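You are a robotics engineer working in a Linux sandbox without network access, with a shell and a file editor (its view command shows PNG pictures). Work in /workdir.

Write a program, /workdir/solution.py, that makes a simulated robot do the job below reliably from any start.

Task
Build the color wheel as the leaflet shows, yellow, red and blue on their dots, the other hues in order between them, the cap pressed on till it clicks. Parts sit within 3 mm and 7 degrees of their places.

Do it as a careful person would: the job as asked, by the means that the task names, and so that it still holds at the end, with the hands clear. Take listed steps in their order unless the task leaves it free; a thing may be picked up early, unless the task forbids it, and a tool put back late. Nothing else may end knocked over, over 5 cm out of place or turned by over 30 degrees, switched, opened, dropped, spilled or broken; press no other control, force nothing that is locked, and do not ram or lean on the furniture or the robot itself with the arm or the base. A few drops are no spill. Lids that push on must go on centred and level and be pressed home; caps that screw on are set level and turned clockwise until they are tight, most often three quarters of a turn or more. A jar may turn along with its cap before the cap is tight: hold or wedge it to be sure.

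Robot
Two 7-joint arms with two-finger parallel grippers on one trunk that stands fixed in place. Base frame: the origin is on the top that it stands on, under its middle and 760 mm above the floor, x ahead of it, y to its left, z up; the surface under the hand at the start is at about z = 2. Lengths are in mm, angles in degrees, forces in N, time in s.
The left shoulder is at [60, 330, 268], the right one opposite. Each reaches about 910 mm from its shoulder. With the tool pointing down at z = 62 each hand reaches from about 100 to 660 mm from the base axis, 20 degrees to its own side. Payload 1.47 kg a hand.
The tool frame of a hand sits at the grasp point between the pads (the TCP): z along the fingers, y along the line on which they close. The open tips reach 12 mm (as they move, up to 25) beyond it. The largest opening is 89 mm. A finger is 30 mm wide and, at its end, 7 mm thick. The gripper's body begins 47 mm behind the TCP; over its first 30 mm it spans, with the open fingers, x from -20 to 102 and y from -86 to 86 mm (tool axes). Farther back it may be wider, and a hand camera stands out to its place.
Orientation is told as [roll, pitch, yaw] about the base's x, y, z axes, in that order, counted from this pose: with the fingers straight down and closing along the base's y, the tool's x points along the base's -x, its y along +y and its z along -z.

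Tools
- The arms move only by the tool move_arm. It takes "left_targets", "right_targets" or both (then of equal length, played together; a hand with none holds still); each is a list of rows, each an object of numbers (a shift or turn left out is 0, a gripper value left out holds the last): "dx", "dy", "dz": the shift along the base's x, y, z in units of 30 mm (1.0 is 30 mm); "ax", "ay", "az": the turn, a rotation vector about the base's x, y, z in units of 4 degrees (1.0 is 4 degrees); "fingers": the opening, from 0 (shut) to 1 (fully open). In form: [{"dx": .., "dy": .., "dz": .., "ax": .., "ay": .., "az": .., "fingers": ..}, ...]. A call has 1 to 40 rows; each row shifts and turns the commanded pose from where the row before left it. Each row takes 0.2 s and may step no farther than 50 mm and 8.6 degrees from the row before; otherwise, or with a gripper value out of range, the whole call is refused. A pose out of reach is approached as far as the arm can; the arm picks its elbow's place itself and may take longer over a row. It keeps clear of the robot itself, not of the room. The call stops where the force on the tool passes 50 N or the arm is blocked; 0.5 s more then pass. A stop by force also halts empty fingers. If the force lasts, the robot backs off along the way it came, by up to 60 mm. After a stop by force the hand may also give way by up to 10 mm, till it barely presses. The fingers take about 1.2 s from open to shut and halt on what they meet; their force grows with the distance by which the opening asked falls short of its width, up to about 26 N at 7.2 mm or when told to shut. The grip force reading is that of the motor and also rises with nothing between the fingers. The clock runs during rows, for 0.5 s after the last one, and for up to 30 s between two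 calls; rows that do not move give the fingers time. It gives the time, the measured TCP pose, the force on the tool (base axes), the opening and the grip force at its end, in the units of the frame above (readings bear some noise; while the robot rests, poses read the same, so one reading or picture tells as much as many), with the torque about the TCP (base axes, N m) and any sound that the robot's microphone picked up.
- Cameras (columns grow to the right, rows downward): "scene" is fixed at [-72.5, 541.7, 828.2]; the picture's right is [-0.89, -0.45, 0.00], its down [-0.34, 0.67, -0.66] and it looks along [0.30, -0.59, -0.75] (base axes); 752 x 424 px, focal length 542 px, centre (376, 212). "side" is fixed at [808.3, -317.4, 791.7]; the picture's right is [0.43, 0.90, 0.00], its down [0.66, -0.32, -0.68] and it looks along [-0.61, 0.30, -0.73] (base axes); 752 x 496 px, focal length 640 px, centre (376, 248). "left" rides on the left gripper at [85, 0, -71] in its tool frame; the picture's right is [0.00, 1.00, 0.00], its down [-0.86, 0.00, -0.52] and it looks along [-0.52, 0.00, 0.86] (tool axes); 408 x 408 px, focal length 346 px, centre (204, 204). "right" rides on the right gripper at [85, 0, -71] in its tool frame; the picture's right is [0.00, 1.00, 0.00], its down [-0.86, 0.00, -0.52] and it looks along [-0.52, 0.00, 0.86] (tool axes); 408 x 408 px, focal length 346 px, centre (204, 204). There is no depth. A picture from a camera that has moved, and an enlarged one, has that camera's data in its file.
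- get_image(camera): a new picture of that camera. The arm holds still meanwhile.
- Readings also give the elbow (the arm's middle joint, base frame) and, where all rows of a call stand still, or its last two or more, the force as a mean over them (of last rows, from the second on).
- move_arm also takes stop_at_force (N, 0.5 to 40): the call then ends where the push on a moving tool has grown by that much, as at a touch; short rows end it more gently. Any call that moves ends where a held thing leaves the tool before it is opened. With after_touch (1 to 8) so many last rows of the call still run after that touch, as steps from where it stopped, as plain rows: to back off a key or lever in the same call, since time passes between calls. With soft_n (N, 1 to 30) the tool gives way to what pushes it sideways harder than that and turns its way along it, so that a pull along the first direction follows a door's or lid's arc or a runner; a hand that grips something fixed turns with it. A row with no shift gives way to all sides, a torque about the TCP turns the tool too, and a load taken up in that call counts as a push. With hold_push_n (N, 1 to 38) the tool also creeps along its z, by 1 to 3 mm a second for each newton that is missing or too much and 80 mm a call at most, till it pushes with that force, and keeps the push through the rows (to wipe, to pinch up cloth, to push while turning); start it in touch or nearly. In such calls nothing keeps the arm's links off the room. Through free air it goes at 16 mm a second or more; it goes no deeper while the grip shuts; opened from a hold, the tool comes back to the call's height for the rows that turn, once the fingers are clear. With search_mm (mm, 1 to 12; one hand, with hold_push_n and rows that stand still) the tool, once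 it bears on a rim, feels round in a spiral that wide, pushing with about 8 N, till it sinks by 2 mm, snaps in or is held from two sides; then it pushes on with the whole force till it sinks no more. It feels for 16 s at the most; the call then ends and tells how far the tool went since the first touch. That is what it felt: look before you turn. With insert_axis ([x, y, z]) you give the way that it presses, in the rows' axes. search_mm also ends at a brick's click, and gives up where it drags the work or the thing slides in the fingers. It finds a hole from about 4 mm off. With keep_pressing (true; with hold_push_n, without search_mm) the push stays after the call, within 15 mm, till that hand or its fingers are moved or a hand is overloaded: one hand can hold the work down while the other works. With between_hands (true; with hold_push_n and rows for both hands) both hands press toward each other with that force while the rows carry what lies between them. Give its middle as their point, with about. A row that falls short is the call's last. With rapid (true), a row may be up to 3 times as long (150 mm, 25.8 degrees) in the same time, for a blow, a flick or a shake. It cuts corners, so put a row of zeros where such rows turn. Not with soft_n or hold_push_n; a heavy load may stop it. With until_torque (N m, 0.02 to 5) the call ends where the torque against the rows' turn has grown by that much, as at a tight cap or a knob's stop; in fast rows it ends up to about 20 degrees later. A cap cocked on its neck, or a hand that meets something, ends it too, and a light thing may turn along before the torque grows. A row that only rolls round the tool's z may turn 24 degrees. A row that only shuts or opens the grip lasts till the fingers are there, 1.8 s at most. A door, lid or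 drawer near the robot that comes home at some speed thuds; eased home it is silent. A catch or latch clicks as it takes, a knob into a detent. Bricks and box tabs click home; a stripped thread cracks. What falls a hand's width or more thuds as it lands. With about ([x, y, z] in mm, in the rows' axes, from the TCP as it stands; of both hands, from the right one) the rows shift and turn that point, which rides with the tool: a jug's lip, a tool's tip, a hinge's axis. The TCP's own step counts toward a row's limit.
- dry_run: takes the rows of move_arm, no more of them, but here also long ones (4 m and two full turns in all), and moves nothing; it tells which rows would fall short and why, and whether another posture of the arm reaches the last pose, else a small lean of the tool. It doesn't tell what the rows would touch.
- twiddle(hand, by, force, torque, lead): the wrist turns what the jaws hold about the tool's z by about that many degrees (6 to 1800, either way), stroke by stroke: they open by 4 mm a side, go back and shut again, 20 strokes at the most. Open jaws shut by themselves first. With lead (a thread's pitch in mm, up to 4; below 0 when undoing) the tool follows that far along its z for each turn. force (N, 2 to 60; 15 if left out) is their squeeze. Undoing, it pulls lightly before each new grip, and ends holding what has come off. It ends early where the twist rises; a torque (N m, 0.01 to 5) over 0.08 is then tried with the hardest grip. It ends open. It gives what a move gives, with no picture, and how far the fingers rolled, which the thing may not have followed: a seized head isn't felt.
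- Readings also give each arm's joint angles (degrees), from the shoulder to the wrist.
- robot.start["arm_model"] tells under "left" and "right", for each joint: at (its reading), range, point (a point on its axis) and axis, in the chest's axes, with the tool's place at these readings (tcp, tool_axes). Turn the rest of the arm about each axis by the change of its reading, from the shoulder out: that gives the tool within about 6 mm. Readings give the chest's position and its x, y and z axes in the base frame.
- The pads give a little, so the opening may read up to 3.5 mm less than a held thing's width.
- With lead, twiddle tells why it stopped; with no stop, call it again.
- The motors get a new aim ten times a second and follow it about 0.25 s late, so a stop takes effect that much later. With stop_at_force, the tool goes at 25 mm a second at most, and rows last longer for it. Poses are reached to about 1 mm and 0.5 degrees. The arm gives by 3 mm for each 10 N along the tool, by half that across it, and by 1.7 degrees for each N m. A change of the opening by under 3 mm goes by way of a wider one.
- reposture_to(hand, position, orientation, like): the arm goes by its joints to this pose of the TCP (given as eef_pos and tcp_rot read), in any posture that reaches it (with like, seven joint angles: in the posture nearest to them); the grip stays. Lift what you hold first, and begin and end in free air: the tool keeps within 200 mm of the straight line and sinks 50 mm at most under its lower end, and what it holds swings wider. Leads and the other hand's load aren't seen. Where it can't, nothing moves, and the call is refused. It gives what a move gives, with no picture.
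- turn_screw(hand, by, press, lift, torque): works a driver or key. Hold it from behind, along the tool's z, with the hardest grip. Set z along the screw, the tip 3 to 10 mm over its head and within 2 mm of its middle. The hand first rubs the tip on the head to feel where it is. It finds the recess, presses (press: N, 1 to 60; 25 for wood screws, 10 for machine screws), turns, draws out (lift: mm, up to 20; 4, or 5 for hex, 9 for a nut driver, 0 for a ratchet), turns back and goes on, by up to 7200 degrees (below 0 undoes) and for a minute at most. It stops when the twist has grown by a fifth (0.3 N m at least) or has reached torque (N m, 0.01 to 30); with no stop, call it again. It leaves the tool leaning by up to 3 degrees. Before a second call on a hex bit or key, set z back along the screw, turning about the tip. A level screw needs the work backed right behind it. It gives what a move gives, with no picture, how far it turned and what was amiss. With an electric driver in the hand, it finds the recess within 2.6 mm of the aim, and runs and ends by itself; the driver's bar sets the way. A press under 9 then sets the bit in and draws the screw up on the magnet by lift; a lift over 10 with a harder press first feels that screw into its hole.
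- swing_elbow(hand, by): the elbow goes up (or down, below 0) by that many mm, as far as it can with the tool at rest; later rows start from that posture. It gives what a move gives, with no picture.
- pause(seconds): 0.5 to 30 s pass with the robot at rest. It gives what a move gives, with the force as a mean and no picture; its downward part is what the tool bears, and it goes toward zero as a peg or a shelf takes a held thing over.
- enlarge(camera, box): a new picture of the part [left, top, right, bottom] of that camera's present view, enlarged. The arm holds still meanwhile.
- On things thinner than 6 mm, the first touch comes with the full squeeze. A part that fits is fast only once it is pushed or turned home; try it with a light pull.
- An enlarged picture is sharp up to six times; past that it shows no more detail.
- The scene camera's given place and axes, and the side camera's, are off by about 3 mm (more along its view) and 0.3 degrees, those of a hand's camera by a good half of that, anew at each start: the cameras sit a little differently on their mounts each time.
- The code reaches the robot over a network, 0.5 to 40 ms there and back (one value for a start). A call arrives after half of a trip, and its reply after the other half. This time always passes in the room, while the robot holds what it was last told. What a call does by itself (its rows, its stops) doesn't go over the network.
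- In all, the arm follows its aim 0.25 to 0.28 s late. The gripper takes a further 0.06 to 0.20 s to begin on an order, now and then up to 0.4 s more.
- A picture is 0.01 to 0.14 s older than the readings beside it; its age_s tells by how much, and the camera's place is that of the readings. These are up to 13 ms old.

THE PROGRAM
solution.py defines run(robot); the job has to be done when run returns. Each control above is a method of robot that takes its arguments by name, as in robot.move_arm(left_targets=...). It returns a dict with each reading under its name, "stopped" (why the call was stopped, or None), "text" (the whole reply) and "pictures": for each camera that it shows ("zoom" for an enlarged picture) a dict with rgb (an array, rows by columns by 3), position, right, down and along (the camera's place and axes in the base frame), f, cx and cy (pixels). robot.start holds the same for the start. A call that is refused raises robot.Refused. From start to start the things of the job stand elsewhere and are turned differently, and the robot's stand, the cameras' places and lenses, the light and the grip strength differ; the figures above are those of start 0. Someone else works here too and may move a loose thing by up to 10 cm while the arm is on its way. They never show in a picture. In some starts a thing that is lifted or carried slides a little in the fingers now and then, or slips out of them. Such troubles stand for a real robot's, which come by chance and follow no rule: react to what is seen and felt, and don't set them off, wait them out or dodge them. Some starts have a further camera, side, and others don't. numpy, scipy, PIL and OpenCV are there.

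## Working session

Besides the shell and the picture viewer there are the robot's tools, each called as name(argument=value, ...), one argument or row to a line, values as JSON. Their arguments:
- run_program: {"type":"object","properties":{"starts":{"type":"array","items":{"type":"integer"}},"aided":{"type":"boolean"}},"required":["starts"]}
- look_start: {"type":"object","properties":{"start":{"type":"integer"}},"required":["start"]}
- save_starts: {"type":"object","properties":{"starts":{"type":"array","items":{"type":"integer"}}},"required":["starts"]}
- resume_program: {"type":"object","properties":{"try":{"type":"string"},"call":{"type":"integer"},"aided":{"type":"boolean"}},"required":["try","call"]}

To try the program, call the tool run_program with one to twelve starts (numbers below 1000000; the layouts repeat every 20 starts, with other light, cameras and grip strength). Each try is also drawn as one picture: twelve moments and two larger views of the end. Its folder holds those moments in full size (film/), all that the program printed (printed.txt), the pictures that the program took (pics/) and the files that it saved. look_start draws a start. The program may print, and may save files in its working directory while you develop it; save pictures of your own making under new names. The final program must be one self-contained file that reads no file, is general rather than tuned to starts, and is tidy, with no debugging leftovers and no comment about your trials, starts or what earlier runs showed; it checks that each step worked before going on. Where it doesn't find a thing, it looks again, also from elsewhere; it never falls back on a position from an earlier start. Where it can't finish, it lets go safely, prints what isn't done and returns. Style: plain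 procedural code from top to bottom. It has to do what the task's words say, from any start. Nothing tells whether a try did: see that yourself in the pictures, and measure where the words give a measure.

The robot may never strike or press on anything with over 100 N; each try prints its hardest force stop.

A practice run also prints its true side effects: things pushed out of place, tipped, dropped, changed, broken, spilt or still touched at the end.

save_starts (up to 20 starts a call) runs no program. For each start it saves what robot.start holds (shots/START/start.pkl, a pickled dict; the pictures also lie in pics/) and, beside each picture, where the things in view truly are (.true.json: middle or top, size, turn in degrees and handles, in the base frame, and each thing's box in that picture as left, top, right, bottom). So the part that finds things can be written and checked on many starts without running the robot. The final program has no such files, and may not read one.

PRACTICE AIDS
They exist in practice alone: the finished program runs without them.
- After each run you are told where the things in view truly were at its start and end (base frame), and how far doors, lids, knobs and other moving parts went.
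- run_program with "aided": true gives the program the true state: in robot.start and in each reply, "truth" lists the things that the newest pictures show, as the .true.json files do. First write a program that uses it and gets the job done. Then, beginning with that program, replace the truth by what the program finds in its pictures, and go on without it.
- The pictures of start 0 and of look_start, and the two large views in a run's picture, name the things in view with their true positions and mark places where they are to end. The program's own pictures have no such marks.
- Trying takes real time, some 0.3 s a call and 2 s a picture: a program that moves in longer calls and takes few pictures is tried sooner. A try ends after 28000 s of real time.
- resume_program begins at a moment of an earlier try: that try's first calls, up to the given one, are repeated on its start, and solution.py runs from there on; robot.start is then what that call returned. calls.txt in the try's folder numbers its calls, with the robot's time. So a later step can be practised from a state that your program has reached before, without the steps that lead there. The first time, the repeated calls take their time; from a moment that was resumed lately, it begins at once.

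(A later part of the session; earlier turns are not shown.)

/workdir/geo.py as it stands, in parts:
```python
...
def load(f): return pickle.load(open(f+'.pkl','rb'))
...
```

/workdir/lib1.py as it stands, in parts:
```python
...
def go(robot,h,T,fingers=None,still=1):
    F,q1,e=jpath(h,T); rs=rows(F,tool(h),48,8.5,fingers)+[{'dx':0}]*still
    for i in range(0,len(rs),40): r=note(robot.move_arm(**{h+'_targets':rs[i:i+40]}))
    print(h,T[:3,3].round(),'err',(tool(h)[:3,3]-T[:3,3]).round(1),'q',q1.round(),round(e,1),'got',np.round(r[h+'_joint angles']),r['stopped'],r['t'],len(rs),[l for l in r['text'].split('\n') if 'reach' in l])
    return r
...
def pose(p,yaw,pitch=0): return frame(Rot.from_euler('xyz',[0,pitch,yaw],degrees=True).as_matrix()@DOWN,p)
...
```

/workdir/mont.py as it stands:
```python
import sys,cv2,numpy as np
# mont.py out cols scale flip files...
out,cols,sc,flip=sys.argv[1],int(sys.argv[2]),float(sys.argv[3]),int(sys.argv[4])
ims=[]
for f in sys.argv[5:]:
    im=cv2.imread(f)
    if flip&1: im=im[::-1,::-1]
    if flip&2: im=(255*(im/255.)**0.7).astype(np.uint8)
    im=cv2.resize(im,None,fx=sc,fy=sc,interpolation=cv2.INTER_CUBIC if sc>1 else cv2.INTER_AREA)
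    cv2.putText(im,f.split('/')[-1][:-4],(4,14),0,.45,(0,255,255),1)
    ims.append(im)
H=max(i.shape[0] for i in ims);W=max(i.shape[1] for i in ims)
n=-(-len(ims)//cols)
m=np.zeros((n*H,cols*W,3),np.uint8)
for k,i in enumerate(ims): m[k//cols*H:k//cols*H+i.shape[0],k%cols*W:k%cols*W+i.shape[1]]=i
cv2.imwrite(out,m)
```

run_program(
  starts=[10,17],
  aided=true,
)

```text
start 10: the program ran to its end; ended at 77 s after 39 calls; force stops 0; side effects: none; picture: runs/007_start10/film.png
truly, at the start (base frame, mm): color wheel base middle [267.0, -90.0, 35.0], turned -90.0 degrees; yellow tile middle [267.0, 165.0, 23.0], turned -90.0 degrees; amber tile middle [325.0, 110.0, 21.0], turned -98.0 degrees; orange tile middle [209.0, 220.0, 23.0], turned 90.0 degrees; vermilion tile middle [325.0, 275.0, 21.0], turned -80.0 degrees; red tile middle [169.0, 96.0, 20.0], turned 67.0 degrees; magenta tile middle [325.0, 220.0, 21.0], turned -105.0 degrees; violet tile middle [209.0, 275.0, 23.0], turned -90.0 degrees; indigo tile middle [267.0, 220.0, 21.0], turned -98.0 degrees; blue tile middle [325.0, 165.0, 23.0], turned 80.0 degrees; teal tile middle [209.0, 165.0, 21.0], turned -80.0 degrees; green tile middle [267.0, 110.0, 23.0], turned 90.0 degrees; lime tile middle [267.0, 275.0, 21.0], turned 80.0 degrees; yellow center piece middle [265.0, -313.0, 23.0], turned -90.0 degrees; red center piece middle [323.0, -313.0, 23.0], turned -90.0 degrees; blue center piece middle [178.0, -266.0, 23.0], turned 107.0 degrees
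truly, at the end (base frame, mm): color wheel base middle [267.0, -90.0, 35.0], turned -90.0 degrees; yellow tile middle [267.0, 165.0, 23.0], turned -90.0 degrees; amber tile middle [325.0, 110.0, 21.0], turned -98.0 degrees; orange tile middle [209.0, 220.0, 23.0], turned 90.0 degrees; vermilion tile middle [325.0, 275.0, 21.0], turned -80.0 degrees; red tile middle [169.0, 96.0, 20.0], turned 67.0 degrees; magenta tile middle [325.0, 220.0, 21.0], turned -105.0 degrees; violet tile middle [209.0, 275.0, 23.0], turned -90.0 degrees; indigo tile middle [267.0, 220.0, 21.0], turned -98.0 degrees; blue tile middle [325.0, 165.0, 23.0], turned 80.0 degrees; teal tile middle [209.0, 165.0, 21.0], turned -80.0 degrees; green tile middle [267.0, 110.0, 23.0], turned 90.0 degrees; lime tile middle [267.0, 275.0, 21.0], turned 80.0 degrees; yellow center piece middle [265.0, -313.0, 23.0], turned -90.0 degrees; red center piece middle [323.0, -313.0, 23.0], turned -90.0 degrees; blue center piece middle [178.0, -266.0, 23.0], turned 107.0 degrees
.  307.] err [-1.1 -0.3  0.6] q [ 31. -41.   0. 141.  22.  80. -93.] 0.0 got [ 39. -42.  -6. 142.  17.  79. -89.] None 14.0 7 []
right [ 139. -130.  282.] err [ 0.6 -0.3 -0.7] q [  68.  -55.    0.  150.    0.   85. -112.] 0.0 got [  59.  -55.    6.  150.    5.   85. -118.] None 16.6 10 []
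right [ 268. -386.  307.] err [-0.  1. -1.] q [ -39.  -55.    0.  148.   21.   91. -100.] 0.0 got [  2. -63. -24. 149.  -1.  85. -71.] None 20.3 15 []
right [ 381. -400.  282.] err [0.6 0.1 0.6] q [-12. -30.   0. 136.   0.  74. -12.] 0.0 got [-12. -29.  -0. 136.  -0.  74. -12.] None 22.9 9 []
right [ 273. -399.  154.] err [-0.9 -0.1  0.2] q [ -3. -34.   0. 159. -17.  70. 140.] 0.0 got [-40. -42.  36. 160.   6.  68. 118.] None 28.0 22 []
right [ 251. -459.  134.] err [ 0.   0.3 -0.1] q [-41. -41.   0. 167.   9.  58.  59.] 0.0 got [-39. -41.  -1. 167.   8.  58.  61.] None 30.5 9 []
right [254. -94. 165.] err [-1.  -0.7 -0.3] q [ 58. -41.   0. 168. -23.  40.  59.] 0.0 got [ 30. -47.  33. 168.  15.  39.  32.] None 36.8 28 []
right [ 279. -135.  146.] err [ 0.3 -0.2  0.9] q [ 37. -32.   0. 161.  11.  48. 105.] 0.0 got [  7. -37.  30. 160.  33.  54.  88.] None 41.7 21 []
right [ 300. -400.  300.] err [ 0.7 -0.3  0.9] q [ -16.  -46.    0.  143.    0.   83. -106.] 0.0 got [ 23. -53. -25. 142. -20.  88. -82.] None 47.9 28 []
left [252. 116. 307.] err [-0.5 -0.4 -1.3] q [ 31. -41.   0. 141.  22.  80. -93.] 0.0 got [ 36. -41.  -4. 142.  19.  79. -90.] None 50.1 7 []
left [139. 130. 282.] err [0.6 1.  1.1] q [  68.  -55.    0.  150.    0.   85. -112.] 0.0 got [  56.  -55.    8.  149.    7.   86. -120.] None 52.8 10 []
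left [268. 386. 307.] err [0.7 0.3 0.7] q [ -39.  -55.    0.  148.   21.   91. -100.] 0.0 got [ -0. -62. -23. 149.   0.  85. -73.] None 59.2 28 []
left [381. 400. 282.] err [ 0.1  0.  -0.2] q [-12. -30.   0. 136.   0.  74. -12.] 0.0 got [-14. -29.   2. 135.   1.  74. -13.] None 61.7 9 []
left [269. 195. 191.] err [-1.1 -1.1  1. ] q [  19.  -31.    0.  151.   16.   75. -138.] 0.0 got [  30.  -32.  -10.  152.   12.   74. -133.] None 66.4 20 []
left [264. 142. 173.] err [0.7 0.6 0.2] q [ 43. -36.   0. 158.   0.  58. -48.] 0.0 got [ 21. -39.  20. 158.  15.  60. -60.] None 69.6 13 []
left [267. -76. 165.] err [-0.7 -0.8 -0.6] q [ 61.  -8.   0. 143.  22.  28. -48.] 0.0 got [ 31.  -8.  30. 142.  29.  30. -52.] None 71.7 7 []
left [227. -67. 146.] err [0.3 0.5 1.6] q [  69.   -5.    0.  139.   -9.   39. -134.] 0.0 got [  40.   -6.   29.  139.   -4.   39. -138.] None 77.2 24 []

start 17: the program ran to its end; ended at 98 s after 40 calls; force stops 0; side effects: none; picture: runs/007_start17/film.png
truly, at the start (base frame, mm): color wheel base middle [268.0, -194.0, 35.0], turned -89.0 degrees; yellow tile middle [267.0, 65.0, 23.0], turned -90.0 degrees; amber tile middle [363.0, -31.0, 18.0], turned -107.0 degrees; orange tile middle [209.0, 120.0, 23.0], turned 90.0 degrees; vermilion tile middle [331.0, 192.0, 21.0], turned -96.0 degrees; red tile middle [185.0, -35.0, 17.0], turned -81.0 degrees; magenta tile middle [342.0, 125.0, 21.0], turned 96.0 degrees; violet tile middle [162.0, 182.0, 18.0], turned 75.0 degrees; indigo tile middle [267.0, 120.0, 21.0], turned -98.0 degrees; blue tile middle [325.0, 65.0, 23.0], turned 80.0 degrees; teal tile middle [208.0, 23.0, 21.0], turned -9.0 degrees; green tile middle [290.0, -28.0, 20.0], turned 33.0 degrees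; lime tile middle [267.0, 175.0, 21.0], turned 80.0 degrees; yellow center piece middle [268.0, -346.0, 20.0], turned -88.0 degrees; red center piece middle [316.0, -435.0, 23.0], turned 179.0 degrees; blue center piece middle [207.0, -413.0, 23.0], turned -90.0 degrees
truly, at the end (base frame, mm): color wheel base middle [268.0, -194.0, 35.0], turned -89.0 degrees; yellow tile middle [267.0, 65.0, 23.0], turned -90.0 degrees; amber tile middle [363.0, -31.0, 18.0], turned -107.0 degrees; orange tile middle [209.0, 120.0, 23.0], turned 90.0 degrees; vermilion tile middle [331.0, 192.0, 21.0], turned -96.0 degrees; red tile middle [185.0, -35.0, 17.0], turned -81.0 degrees; magenta tile middle [342.0, 125.0, 21.0], turned 96.0 degrees; violet tile middle [162.0, 182.0, 18.0], turned 75.0 degrees; indigo tile middle [267.0, 120.0, 21.0], turned -98.0 degrees; blue tile middle [325.0, 65.0, 23.0], turned 80.0 degrees; teal tile middle [208.0, 23.0, 21.0], turned -9.0 degrees; green tile middle [290.0, -28.0, 20.0], turned 33.0 degrees; lime tile middle [267.0, 175.0, 21.0], turned 80.0 degrees; yellow center piece middle [268.0, -346.0, 20.0], turned -88.0 degrees; red center piece middle [316.0, -435.0, 23.0], turned 179.0 degrees; blue center piece middle [207.0, -413.0, 23.0], turned -90.0 degrees
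t [  28.  -39.  -12.  141.   23.   84. -105.] None 27.0 6 []
right [ 139. -130.  282.] err [-0.3  0.6 -0.2] q [  68.  -55.    0.  150.    0.   85. -112.] 0.0 got [  50.  -56.   12.  149.   10.   86. -125.] None 30.2 12 []
right [ 268. -386.  307.] err [ 1.1 -0.6  0.4] q [ -39.  -55.    0.  148.   21.   91. -100.] 0.0 got [ -6. -60. -20. 148.   4.  85. -77.] None 36.0 26 []
right [ 381. -400.  282.] err [-1.   0.9 -0.4] q [-12. -30.   0. 136.   0.  74. -12.] 0.0 got [-20. -30.   6. 136.   3.  74. -15.] None 38.8 10 []
right [ 275. -502.  154.] err [ 0.2 -1.1 -1.7] q [-25. -24.   0. 152. -19.  65. 135.] 0.0 got [-61. -28.  34. 153.  -3.  62. 121.] None 44.0 22 []
right [ 228. -545.  134.] err [ 0.5  0.1 -0.1] q [-58. -31.   0. 162.  11.  52.  70.] 0.0 got [-58. -31.   0. 162.  11.  52.  70.] None 46.3 8 []
right [ 275. -206.  165.] err [-0.3  0.5  1.9] q [  13.  -38.    0.  161.   22.   65. -118.] 0.0 got [  27.  -40.  -14.  162.   13.   62. -110.] None 58.4 54 []
right [ 239. -194.  152.] err [-0.3 -0.2 -0.4] q [  37.  -49.    0.  168.    0.   61. -143.] 0.0 got [  42.  -50.   -5.  169.   -4.   61. -139.] None 61.1 10 []
right [ 300. -400.  300.] err [0.4 0.5 0.1] q [ -16.  -46.    0.  143.    0.   83. -106.] 0.0 got [  2. -47. -12. 142.  -9.  84. -95.] None 65.4 18 []
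left [278. 161. 305.] err [-1.3  2.1  0.8] q [  12.  -38.    0.  141.   30.   88. -112.] 0.0 got [  26.  -39.  -11.  141.   24.   85. -105.] None 67.2 6 []
left [139. 130. 282.] err [-0.2 -2.7 -1.6] q [  68.  -55.    0.  150.    0.   85. -112.] 0.0 got [  48.  -56.   13.  149.   11.   86. -125.] None 70.4 12 []
left [268. 386. 307.] err [-0.1  0.8  0. ] q [ -39.  -55.    0.  148.   21.   91. -100.] 0.0 got [ -8. -60. -18. 149.   5.  85. -79.] None 76.4 26 []
left [381. 400. 282.] err [ 0.8 -1.3 -0.9] q [-12. -30.   0. 136.   0.  74. -12.] 0.0 got [-22. -30.   8. 136.   4.  74. -16.] None 79.1 10 []
left [274.  83. 190.] err [-1.3  1.5  0.1] q [  38.  -15.    0.  139.   18.   70. -135.] 0.0 got [  26.  -16.   11.  139.   21.   71. -138.] None 87.1 36 []
left [255.  34. 172.] err [-1.  -0.3  3.2] q [ 57. -18.   0. 145.   0.  53. -49.] 0.0 got [ 20. -23.  35. 144.  16.  55. -61.] None 90.4 13 []
left [ 272. -181.  165.] err [ 2.2  1.3 -1.8] q [ 64.  10.   0. 121.  24.  35. -59.] 0.0 got [ 28.  13.  37. 121.  12.  33. -51.] None 92.5 7 []
left [ 228. -171.  146.] err [-1.3 -2.1  1.1] q [  73.   12.    0.  118.   -9.   44. -131.] 0.0 got [  32.   17.   45.  116.  -25.   48. -119.] None 98.1 24 []
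```

```bash
cd /workdir; ls runs; grep -c . runs/00[78]*/printed.txt; grep "NO VIEW" runs/00[78]*/printed.txt
```

```text
002_start0
003_start0
004_start3
005_start6
006_start6
007_start10
007_start17
runs/007_start10/printed.txt:21
runs/007_start17/printed.txt:21
```

```bash
cd /workdir; sed -i "s/^    print(h,T\[:3,3\].round()/    print(h,T[:3,3].round()/; s/if 'reach' in l\])/if 'reach' in l],file=open('log.txt','a'))/" lib1.py solution.py; d=runs/007_start10; python3 mont.py v/a.png 4 1 0 $d/s[rl][01][01].png $d/{r0,r1,br0,br1,l0,l1,bl0,bl1}.png
```

```text
(no output)
```

View /workdir/v/a.png

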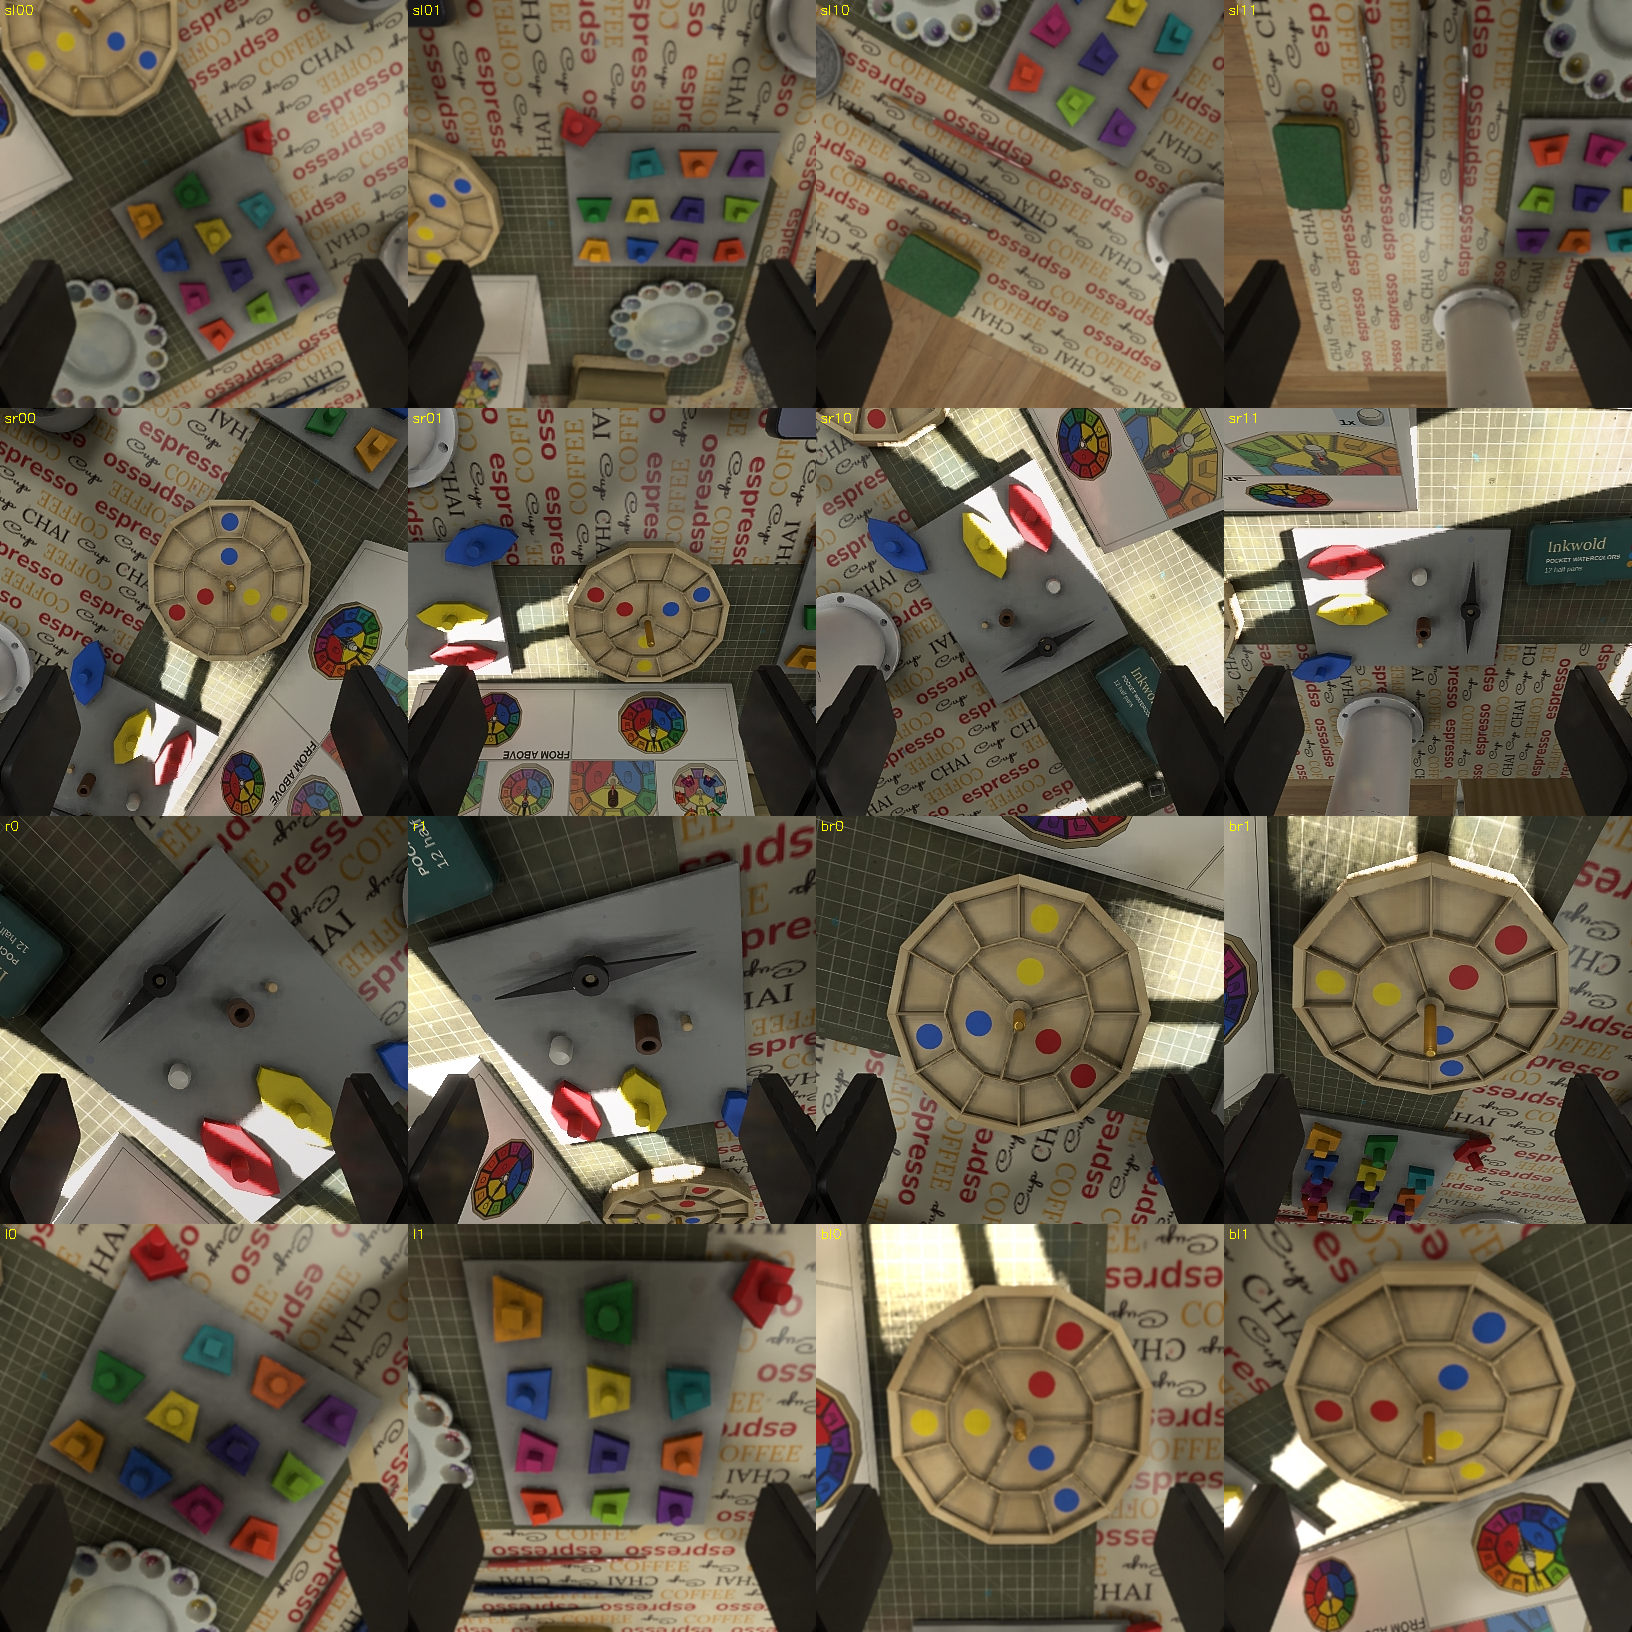

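run_program(
  starts=[0,1,2,4,5,6,7,11,12],
  aided=true,
)

```text
start 0: the program ran to its end; ended at 76 s after 39 calls; force stops 0; side effects: none; picture: runs/008_start0/film.png
truly, at the start (base frame, mm): color wheel base middle [222.0, -59.0, 34.0], turned 90.0 degrees; yellow tile middle [267.0, 165.0, 23.0], turned -90.0 degrees; amber tile middle [325.0, 110.0, 21.0], turned -98.0 degrees; orange tile middle [209.0, 220.0, 23.0], turned 90.0 degrees; vermilion tile middle [331.0, 318.0, 17.0], turned 115.0 degrees; red tile middle [190.0, 85.0, 23.0], turned -52.0 degrees; magenta tile middle [340.0, 219.0, 21.0], turned 173.0 degrees; violet tile middle [209.0, 275.0, 23.0], turned -90.0 degrees; indigo tile middle [267.0, 220.0, 21.0], turned -98.0 degrees; blue tile middle [325.0, 165.0, 23.0], turned 80.0 degrees; teal tile middle [209.0, 165.0, 21.0], turned -80.0 degrees; green tile middle [266.0, 73.0, 21.0], turned 126.0 degrees; lime tile middle [267.0, 275.0, 21.0], turned 80.0 degrees; yellow center piece middle [265.0, -313.0, 23.0], turned -90.0 degrees; red center piece middle [323.0, -313.0, 23.0], turned -90.0 degrees; blue center piece middle [202.0, -367.0, 23.0], turned 71.0 degrees
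truly, at the end (base frame, mm): color wheel base middle [222.0, -59.0, 34.0], turned 90.0 degrees; yellow tile middle [267.0, 165.0, 23.0], turned -90.0 degrees; amber tile middle [325.0, 110.0, 21.0], turned -98.0 degrees; orange tile middle [209.0, 220.0, 23.0], turned 90.0 degrees; vermilion tile middle [331.0, 318.0, 17.0], turned 115.0 degrees; red tile middle [190.0, 85.0, 23.0], turned -52.0 degrees; magenta tile middle [340.0, 219.0, 21.0], turned 173.0 degrees; violet tile middle [209.0, 275.0, 23.0], turned -90.0 degrees; indigo tile middle [267.0, 220.0, 21.0], turned -98.0 degrees; blue tile middle [325.0, 165.0, 23.0], turned 80.0 degrees; teal tile middle [209.0, 165.0, 21.0], turned -80.0 degrees; green tile middle [266.0, 73.0, 21.0], turned 126.0 degrees; lime tile middle [267.0, 275.0, 21.0], turned 80.0 degrees; yellow center piece middle [265.0, -313.0, 23.0], turned -90.0 degrees; red center piece middle [323.0, -313.0, 23.0], turned -90.0 degrees; blue center piece middle [202.0, -367.0, 23.0], turned 71.0 degrees

start 1: the program ran to its end; ended at 70 s after 37 calls; force stops 0; side effects: none; picture: runs/008_start1/film.png
truly, at the start (base frame, mm): color wheel base middle [220.0, -19.0, 34.0], turned 102.0 degrees; yellow tile middle [267.0, 265.0, 23.0], turned -90.0 degrees; amber tile middle [325.0, 210.0, 21.0], turned -98.0 degrees; orange tile middle [209.0, 320.0, 23.0], turned 90.0 degrees; vermilion tile middle [336.0, 414.0, 19.0], turned 46.0 degrees; red tile middle [198.0, 207.0, 23.0], turned -109.0 degrees; magenta tile middle [333.0, 355.0, 21.0], turned -2.0 degrees; violet tile middle [198.0, 416.0, 20.0], turned -42.0 degrees; indigo tile middle [267.0, 320.0, 21.0], turned -98.0 degrees;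 blue tile middle [325.0, 265.0, 23.0], turned 80.0 degrees; teal tile middle [209.0, 265.0, 21.0], turned -80.0 degrees; green tile middle [264.0, 183.0, 23.0], turned -20.0 degrees; lime tile middle [267.0, 375.0, 21.0], turned 80.0 degrees; yellow center piece middle [265.0, -213.0, 23.0], turned -90.0 degrees; red center piece middle [323.0, -213.0, 23.0], turned -90.0 degrees; blue center piece middle [170.0, -232.0, 21.0], turned -47.0 degrees
truly, at the end (base frame, mm): color wheel base middle [220.0, -19.0, 34.0], turned 102.0 degrees; yellow tile middle [267.0, 265.0, 23.0], turned -90.0 degrees; amber tile middle [325.0, 210.0, 21.0], turned -98.0 degrees; orange tile middle [209.0, 320.0, 23.0], turned 90.0 degrees; vermilion tile middle [336.0, 414.0, 19.0], turned 46.0 degrees; red tile middle [198.0, 207.0, 23.0], turned -109.0 degrees; magenta tile middle [333.0, 355.0, 21.0], turned -2.0 degrees; violet tile middle [198.0, 416.0, 20.0], turned -42.0 degrees; indigo tile middle [267.0, 320.0, 21.0], turned -98.0 degrees; blue tile middle [325.0, 265.0, 23.0], turned 80.0 degrees; teal tile middle [209.0, 265.0, 21.0], turned -80.0 degrees; green tile middle [264.0, 183.0, 23.0], turned -20.0 degrees; lime tile middle [267.0, 375.0, 21.0], turned 80.0 degrees; yellow center piece middle [265.0, -213.0, 23.0], turned -90.0 degrees; red center piece middle [323.0, -213.0, 23.0], turned -90.0 degrees; blue center piece middle [170.0, -232.0, 21.0], turned -47.0 degrees

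start 2: the program ran to its end; ended at 78 s after 38 calls; force stops 0; side effects: none; picture: runs/008_start2/film.png
truly, at the start (base frame, mm): color wheel base middle [225.0, 35.0, 34.0], turned 179.0 degrees; yellow tile middle [267.0, 265.0, 23.0], turned -90.0 degrees; amber tile middle [356.0, 171.0, 18.0], turned 0.0 degrees; orange tile middle [209.0, 320.0, 23.0], turned 90.0 degrees; vermilion tile middle [325.0, 375.0, 21.0], turned -80.0 degrees; red tile middle [209.0, 210.0, 23.0], turned -105.0 degrees; magenta tile middle [325.0, 320.0, 21.0], turned -105.0 degrees; violet tile middle [209.0, 375.0, 23.0], turned -90.0 degrees; indigo tile middle [267.0, 320.0, 21.0], turned -98.0 degrees; blue tile middle [325.0, 265.0, 23.0], turned 80.0 degrees; teal tile middle [209.0, 265.0, 21.0], turned -80.0 degrees; green tile middle [267.0, 210.0, 23.0], turned 90.0 degrees; lime tile middle [267.0, 375.0, 21.0], turned 80.0 degrees; yellow center piece middle [266.0, -147.0, 21.0], turned -91.0 degrees; red center piece middle [315.0, -255.0, 23.0], turned 8.0 degrees; blue center piece middle [181.0, -161.0, 23.0], turned 57.0 degrees
truly, at the end (base frame, mm): color wheel base middle [225.0, 35.0, 34.0], turned 179.0 degrees; yellow tile middle [267.0, 265.0, 23.0], turned -90.0 degrees; amber tile middle [356.0, 171.0, 18.0], turned 0.0 degrees; orange tile middle [209.0, 320.0, 23.0], turned 90.0 degrees; vermilion tile middle [325.0, 375.0, 21.0], turned -80.0 degrees; red tile middle [209.0, 210.0, 23.0], turned -105.0 degrees; magenta tile middle [325.0, 320.0, 21.0], turned -105.0 degrees; violet tile middle [209.0, 375.0, 23.0], turned -90.0 degrees; indigo tile middle [267.0, 320.0, 21.0], turned -98.0 degrees; blue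 tile middle [325.0, 265.0, 23.0], turned 80.0 degrees; teal tile middle [209.0, 265.0, 21.0], turned -80.0 degrees; green tile middle [267.0, 210.0, 23.0], turned 90.0 degrees; lime tile middle [267.0, 375.0, 21.0], turned 80.0 degrees; yellow center piece middle [266.0, -147.0, 21.0], turned -91.0 degrees; red center piece middle [315.0, -255.0, 23.0], turned 8.0 degrees; blue center piece middle [181.0, -161.0, 23.0], turned 57.0 degrees

start 4: the program ran to its end; ended at 67 s after 38 calls; force stops 0; side effects: none; picture: runs/008_start4/film.png
truly, at the start (base frame, mm): color wheel base middle [266.0, -88.0, 35.0], turned -92.0 degrees; yellow tile middle [267.0, 166.0, 23.0], turned -90.0 degrees; amber tile middle [325.0, 111.0, 21.0], turned -98.0 degrees; orange tile middle [209.0, 221.0, 23.0], turned 90.0 degrees; vermilion tile middle [329.0, 295.0, 21.0], turned -5.0 degrees; red tile middle [216.0, 72.0, 20.0], turned -97.0 degrees; magenta tile middle [325.0, 221.0, 21.0], turned -105.0 degrees; violet tile middle [209.0, 276.0, 23.0], turned -90.0 degrees; indigo tile middle [267.0, 221.0, 21.0], turned -98.0 degrees; blue tile middle [325.0, 165.0, 23.0], turned 80.0 degrees; teal tile middle [209.0, 165.0, 21.0], turned -80.0 degrees; green tile middle [267.0, 111.0, 23.0], turned 90.0 degrees; lime tile middle [267.0, 314.0, 18.0], turned 139.0 degrees; yellow center piece middle [257.0, -354.0, 23.0], turned -88.0 degrees; red center piece middle [320.0, -307.0, 23.0], turned -93.0 degrees; blue center piece middle [191.0, -284.0, 23.0], turned -90.0 degrees
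truly, at the end (base frame, mm): color wheel base middle [266.0, -88.0, 35.0], turned -92.0 degrees; yellow tile middle [267.0, 166.0, 23.0], turned -90.0 degrees; amber tile middle [325.0, 111.0, 21.0], turned -98.0 degrees; orange tile middle [209.0, 221.0, 23.0], turned 90.0 degrees; vermilion tile middle [329.0, 295.0, 21.0], turned -5.0 degrees; red tile middle [216.0, 72.0, 20.0], turned -97.0 degrees; magenta tile middle [325.0, 221.0, 21.0], turned -105.0 degrees; violet tile middle [209.0, 276.0, 23.0], turned -90.0 degrees; indigo tile middle [267.0, 221.0, 21.0], turned -98.0 degrees; blue tile middle [325.0, 165.0, 23.0], turned 80.0 degrees; teal tile middle [209.0, 165.0, 21.0], turned -80.0 degrees; green tile middle [267.0, 111.0, 23.0], turned 90.0 degrees; lime tile middle [267.0, 314.0, 18.0], turned 139.0 degrees; yellow center piece middle [257.0, -354.0, 23.0], turned -88.0 degrees; red center piece middle [320.0, -307.0, 23.0], turned -93.0 degrees; blue center piece middle [191.0, -284.0, 23.0], turned -90.0 degrees

start 5: the program ran to its end; ended at 70 s after 38 calls; force stops 0; side effects: none; picture: runs/008_start5/film.png
truly, at the start (base frame, mm): color wheel base middle [229.0, 39.0, 34.0], turned 171.0 degrees; yellow tile middle [267.0, 265.0, 23.0], turned -90.0 degrees; amber tile middle [317.0, 184.0, 21.0], turned 95.0 degrees; orange tile middle [209.0, 320.0, 23.0], turned 90.0 degrees; vermilion tile middle [325.0, 375.0, 21.0], turned -80.0 degrees; red tile middle [207.0, 173.0, 20.0], turned -13.0 degrees; magenta tile middle [325.0, 320.0, 21.0], turned -105.0 degrees; violet tile middle [209.0, 375.0, 23.0], turned -90.0 degrees; indigo tile middle [267.0, 320.0, 21.0], turned -98.0 degrees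; blue tile middle [333.0, 237.0, 23.0], turned -173.0 degrees; teal tile middle [209.0, 265.0, 21.0], turned -80.0 degrees; green tile middle [267.0, 210.0, 23.0], turned 90.0 degrees; lime tile middle [267.0, 375.0, 21.0], turned 80.0 degrees; yellow center piece middle [265.0, -213.0, 23.0], turned -90.0 degrees; red center piece middle [323.0, -213.0, 23.0], turned -90.0 degrees; blue center piece middle [179.0, -197.0, 23.0], turned 28.0 degrees
truly, at the end (base frame, mm): color wheel base middle [229.0, 39.0, 34.0], turned 171.0 degrees; yellow tile middle [267.0, 265.0, 23.0], turned -90.0 degrees; amber tile middle [317.0, 184.0, 21.0], turned 95.0 degrees; orange tile middle [209.0, 320.0, 23.0], turned 90.0 degrees; vermilion tile middle [325.0, 375.0, 21.0], turned -80.0 degrees; red tile middle [207.0, 173.0, 20.0], turned -13.0 degrees; magenta tile middle [325.0, 320.0, 21.0], turned -105.0 degrees; violet tile middle [209.0, 375.0, 23.0], turned -90.0 degrees; indigo tile middle [267.0, 320.0, 21.0], turned -98.0 degrees; blue tile middle [333.0, 237.0, 23.0], turned -173.0 degrees; teal tile middle [209.0, 265.0, 21.0], turned -80.0 degrees; green tile middle [267.0, 210.0, 23.0], turned 90.0 degrees; lime tile middle [267.0, 375.0, 21.0], turned 80.0 degrees; yellow center piece middle [265.0, -213.0, 23.0], turned -90.0 degrees; red center piece middle [323.0, -213.0, 23.0], turned -90.0 degrees; blue center piece middle [179.0, -197.0, 23.0], turned 28.0 degrees

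start 6: the program ran to its end; ended at 71 s after 38 calls; force stops 0; side effects: none; picture: runs/008_start6/film.png
truly, at the start (base frame, mm): color wheel base middle [230.0, 4.0, 34.0], turned -169.0 degrees; yellow tile middle [267.0, 265.0, 23.0], turned -90.0 degrees; amber tile middle [325.0, 210.0, 21.0], turned -98.0 degrees; orange tile middle [209.0, 320.0, 23.0], turned 90.0 degrees; vermilion tile middle [341.0, 413.0, 19.0], turned -86.0 degrees; red tile middle [209.0, 210.0, 23.0], turned -105.0 degrees; magenta tile middle [325.0, 320.0, 21.0], turned -105.0 degrees; violet tile middle [164.0, 385.0, 19.0], turned 75.0 degrees; indigo tile middle [267.0, 320.0, 21.0], turned -98.0 degrees; blue tile middle [325.0, 265.0, 23.0], turned 80.0 degrees; teal tile middle [209.0, 265.0, 21.0], turned -80.0 degrees; green tile middle [267.0, 210.0, 23.0], turned 90.0 degrees; lime tile middle [267.0, 375.0, 21.0], turned 80.0 degrees; yellow center piece middle [265.0, -213.0, 23.0], turned -90.0 degrees; red center piece middle [323.0, -213.0, 23.0], turned -90.0 degrees; blue center piece middle [170.0, -207.0, 20.0], turned 81.0 degrees
truly, at the end (base frame, mm): color wheel base middle [230.0, 4.0, 34.0], turned -169.0 degrees; yellow tile middle [267.0, 265.0, 23.0], turned -90.0 degrees; amber tile middle [325.0, 210.0, 21.0], turned -98.0 degrees; orange tile middle [209.0, 320.0, 23.0], turned 90.0 degrees; vermilion tile middle [341.0, 413.0, 19.0], turned -86.0 degrees; red tile middle [209.0, 210.0, 23.0], turned -105.0 degrees; magenta tile middle [325.0, 320.0, 21.0], turned -105.0 degrees; violet tile middle [164.0, 385.0, 19.0], turned 75.0 degrees; indigo tile middle [267.0, 320.0, 21.0], turned -98.0 degrees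; blue tile middle [325.0, 265.0, 23.0], turned 80.0 degrees; teal tile middle [209.0, 265.0, 21.0], turned -80.0 degrees; green tile middle [267.0, 210.0, 23.0], turned 90.0 degrees; lime tile middle [267.0, 375.0, 21.0], turned 80.0 degrees; yellow center piece middle [265.0, -213.0, 23.0], turned -90.0 degrees; red center piece middle [323.0, -213.0, 23.0], turned -90.0 degrees; blue center piece middle [170.0, -207.0, 20.0], turned 81.0 degrees

start 7: the program ran to its end; ended at 69 s after 37 calls; force stops 0; side effects: none; picture: runs/008_start7/film.png
truly, at the start (base frame, mm): color wheel base middle [243.0, -23.0, 35.0], turned -80.0 degrees; yellow tile middle [267.0, 265.0, 23.0], turned -90.0 degrees; amber tile middle [325.0, 210.0, 21.0], turned -98.0 degrees; orange tile middle [165.0, 330.0, 18.0], turned -89.0 degrees; vermilion tile middle [325.0, 375.0, 21.0], turned -80.0 degrees; red tile middle [167.0, 190.0, 19.0], turned -71.0 degrees; magenta tile middle [325.0, 320.0, 21.0], turned -105.0 degrees; violet tile middle [200.0, 397.0, 23.0], turned -6.0 degrees; indigo tile middle [267.0, 320.0, 21.0], turned -98.0 degrees; blue tile middle [325.0, 265.0, 23.0], turned 80.0 degrees; teal tile middle [209.0, 265.0, 21.0], turned -80.0 degrees; green tile middle [267.0, 210.0, 23.0], turned 90.0 degrees; lime tile middle [267.0, 375.0, 21.0], turned 80.0 degrees; yellow center piece middle [265.0, -213.0, 23.0], turned -90.0 degrees; red center piece middle [323.0, -213.0, 23.0], turned -90.0 degrees; blue center piece middle [182.0, -207.0, 23.0], turned 108.0 degrees
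truly, at the end (base frame, mm): color wheel base middle [243.0, -23.0, 35.0], turned -80.0 degrees; yellow tile middle [267.0, 265.0, 23.0], turned -90.0 degrees; amber tile middle [325.0, 210.0, 21.0], turned -98.0 degrees; orange tile middle [165.0, 330.0, 18.0], turned -89.0 degrees; vermilion tile middle [325.0, 375.0, 21.0], turned -80.0 degrees; red tile middle [167.0, 190.0, 19.0], turned -71.0 degrees; magenta tile middle [325.0, 320.0, 21.0], turned -105.0 degrees; violet tile middle [200.0, 397.0, 23.0], turned -6.0 degrees; indigo tile middle [267.0, 320.0, 21.0], turned -98.0 degrees; blue tile middle [325.0, 265.0, 23.0], turned 80.0 degrees; teal tile middle [209.0, 265.0, 21.0], turned -80.0 degrees; green tile middle [267.0, 210.0, 23.0], turned 90.0 degrees; lime tile middle [267.0, 375.0, 21.0], turned 80.0 degrees; yellow center piece middle [265.0, -213.0, 23.0], turned -90.0 degrees; red center piece middle [323.0, -213.0, 23.0], turned -90.0 degrees; blue center piece middle [182.0, -207.0, 23.0], turned 108.0 degrees

start 11: the program ran to its end; ended at 71 s after 38 calls; force stops 0; side effects: none; picture: runs/008_start11/film.png
truly, at the start (base frame, mm): color wheel base middle [235.0, -33.0, 35.0], turned -106.0 degrees; yellow tile middle [267.0, 215.0, 23.0], turned -90.0 degrees; amber tile middle [325.0, 160.0, 21.0], turned -98.0 degrees; orange tile middle [183.0, 270.0, 23.0], turned -15.0 degrees; vermilion tile middle [335.0, 366.0, 17.0], turned 144.0 degrees; red tile middle [211.0, 119.0, 19.0], turned -60.0 degrees; magenta tile middle [325.0, 270.0, 21.0], turned -105.0 degrees; violet tile middle [180.0, 365.0, 19.0], turned 161.0 degrees; indigo tile middle [267.0, 270.0, 21.0], turned -98.0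 degrees; blue tile middle [325.0, 215.0, 23.0], turned 80.0 degrees; teal tile middle [209.0, 215.0, 21.0], turned -80.0 degrees; green tile middle [267.0, 160.0, 23.0], turned 90.0 degrees; lime tile middle [275.0, 344.0, 21.0], turned -94.0 degrees; yellow center piece middle [252.0, -250.0, 23.0], turned -95.0 degrees; red center piece middle [317.0, -242.0, 23.0], turned 67.0 degrees; blue center piece middle [173.0, -268.0, 23.0], turned 82.0 degrees
truly, at the end (base frame, mm): color wheel base middle [235.0, -33.0, 35.0], turned -106.0 degrees; yellow tile middle [267.0, 215.0, 23.0], turned -90.0 degrees; amber tile middle [325.0, 160.0, 21.0], turned -98.0 degrees; orange tile middle [183.0, 270.0, 23.0], turned -15.0 degrees; vermilion tile middle [335.0, 366.0, 17.0], turned 144.0 degrees; red tile middle [211.0, 119.0, 19.0], turned -60.0 degrees; magenta tile middle [325.0, 270.0, 21.0], turned -105.0 degrees; violet tile middle [180.0, 365.0, 19.0], turned 161.0 degrees; indigo tile middle [267.0, 270.0, 21.0], turned -98.0 degrees; blue tile middle [325.0, 215.0, 23.0], turned 80.0 degrees; teal tile middle [209.0, 215.0, 21.0], turned -80.0 degrees; green tile middle [267.0, 160.0, 23.0], turned 90.0 degrees; lime tile middle [275.0, 344.0, 21.0], turned -94.0 degrees; yellow center piece middle [252.0, -250.0, 23.0], turned -95.0 degrees; red center piece middle [317.0, -242.0, 23.0], turned 67.0 degrees; blue center piece middle [173.0, -268.0, 23.0], turned 82.0 degrees

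start 12: the program ran to its end; ended at 70 s after 38 calls; force stops 0; side effects: none; picture: runs/008_start12/film.png
truly, at the start (base frame, mm): color wheel base middle [267.0, 2.0, 35.0], turned -90.0 degrees; yellow tile middle [267.0, 265.0, 23.0], turned -90.0 degrees; amber tile middle [325.0, 210.0, 21.0], turned -98.0 degrees; orange tile middle [209.0, 320.0, 23.0], turned 90.0 degrees; vermilion tile middle [325.0, 375.0, 21.0], turned -80.0 degrees; red tile middle [209.0, 210.0, 23.0], turned -105.0 degrees; magenta tile middle [325.0, 320.0, 21.0], turned -105.0 degrees; violet tile middle [165.0, 377.0, 18.0], turned -174.0 degrees; indigo tile middle [267.0, 320.0, 21.0], turned -98.0 degrees; blue tile middle [325.0, 265.0, 23.0], turned 80.0 degrees; teal tile middle [209.0, 265.0, 21.0], turned -80.0 degrees; green tile middle [267.0, 210.0, 23.0], turned 90.0 degrees; lime tile middle [267.0, 375.0, 21.0], turned 80.0 degrees; yellow center piece middle [265.0, -213.0, 23.0], turned -90.0 degrees; red center piece middle [325.0, -148.0, 21.0], turned -79.0 degrees; blue center piece middle [207.0, -213.0, 23.0], turned -90.0 degrees
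truly, at the end (base frame, mm): color wheel base middle [267.0, 2.0, 35.0], turned -90.0 degrees; yellow tile middle [267.0, 265.0, 23.0], turned -90.0 degrees; amber tile middle [325.0, 210.0, 21.0], turned -98.0 degrees; orange tile middle [209.0, 320.0, 23.0], turned 90.0 degrees; vermilion tile middle [325.0, 375.0, 21.0], turned -80.0 degrees; red tile middle [209.0, 210.0, 23.0], turned -105.0 degrees; magenta tile middle [325.0, 320.0, 21.0], turned -105.0 degrees; violet tile middle [165.0, 377.0, 18.0], turned -174.0 degrees; indigo tile middle [267.0, 320.0, 21.0], turned -98.0 degrees; blue tile middle [325.0, 265.0, 23.0], turned 80.0 degrees; teal tile middle [209.0, 265.0, 21.0], turned -80.0 degrees; green tile middle [267.0, 210.0, 23.0], turned 90.0 degrees; lime tile middle [267.0, 375.0, 21.0], turned 80.0 degrees; yellow center piece middle [265.0, -213.0, 23.0], turned -90.0 degrees; red center piece middle [325.0, -148.0, 21.0], turned -79.0 degrees; blue center piece middle [207.0, -213.0, 23.0], turned -90.0 degrees
```

```bash
cd /workdir; cat > mont2.py <<'E'
import sys,cv2,numpy as np,glob
# mont2.py out cols scale name dirs...
out,cols,sc,names=sys.argv[1],int(sys.argv[2]),float(sys.argv[3]),sys.argv[4].split(',')
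ims=[]
for d in sys.argv[5:]:
  for name in names:
    im=cv2.imread(f'{d}/{name}.png')
    if im is None: continue
    im=cv2.resize(im,None,fx=sc,fy=sc,interpolation=cv2.INTER_CUBIC if sc>1 else cv2.INTER_AREA)
    cv2.putText(im,d.split('start')[-1]+' '+name,(4,14),0,.45,(0,255,255),1); ims.append(im)
H=max(i.shape[0] for i in ims);W=max(i.shape[1] for i in ims)
m=np.zeros((-(-len(ims)//cols)*H,cols*W,3),np.uint8)
for k,i in enumerate(ims): m[k//cols*H:k//cols*H+i.shape[0],k%cols*W:k%cols*W+i.shape[1]]=i
cv2.imwrite(out,m)
E
python3 mont2.py v/a.png 5 .85 r0 runs/007_start17 runs/008*; python3 mont2.py v/b.png 5 .85 l0 runs/007_start17 runs/008*; python3 -c "
import cv2,numpy as np; cv2.imwrite('v/a.png',np.vstack([cv2.imread('v/a.png'),cv2.imread('v/b.png')]))"; grep "NO VIEW" runs/008*/printed.txt
python3 - <<E
import pickle,glob
for d in sorted(glob.glob('runs/00[78]*')):
    T={}
    for f in glob.glob(d+'/*.pkl'):
        for t in pickle.load(open(f,'rb'))['truth']:
            if not any(k in t['name'] for k in('tile','center','base')): T[t['name']]=t
    print(d[5:],[(n,t['centre'],t['yaw'],t['tilt']) for n,t in sorted(T.items())])
print(T)
E
```

```text
007_start10 []
007_start17 []
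008_start0 []
008_start1 []
008_start11 []
008_start12 []
008_start2 []
008_start4 []
008_start5 []
008_start6 []
008_start7 []
{}
```

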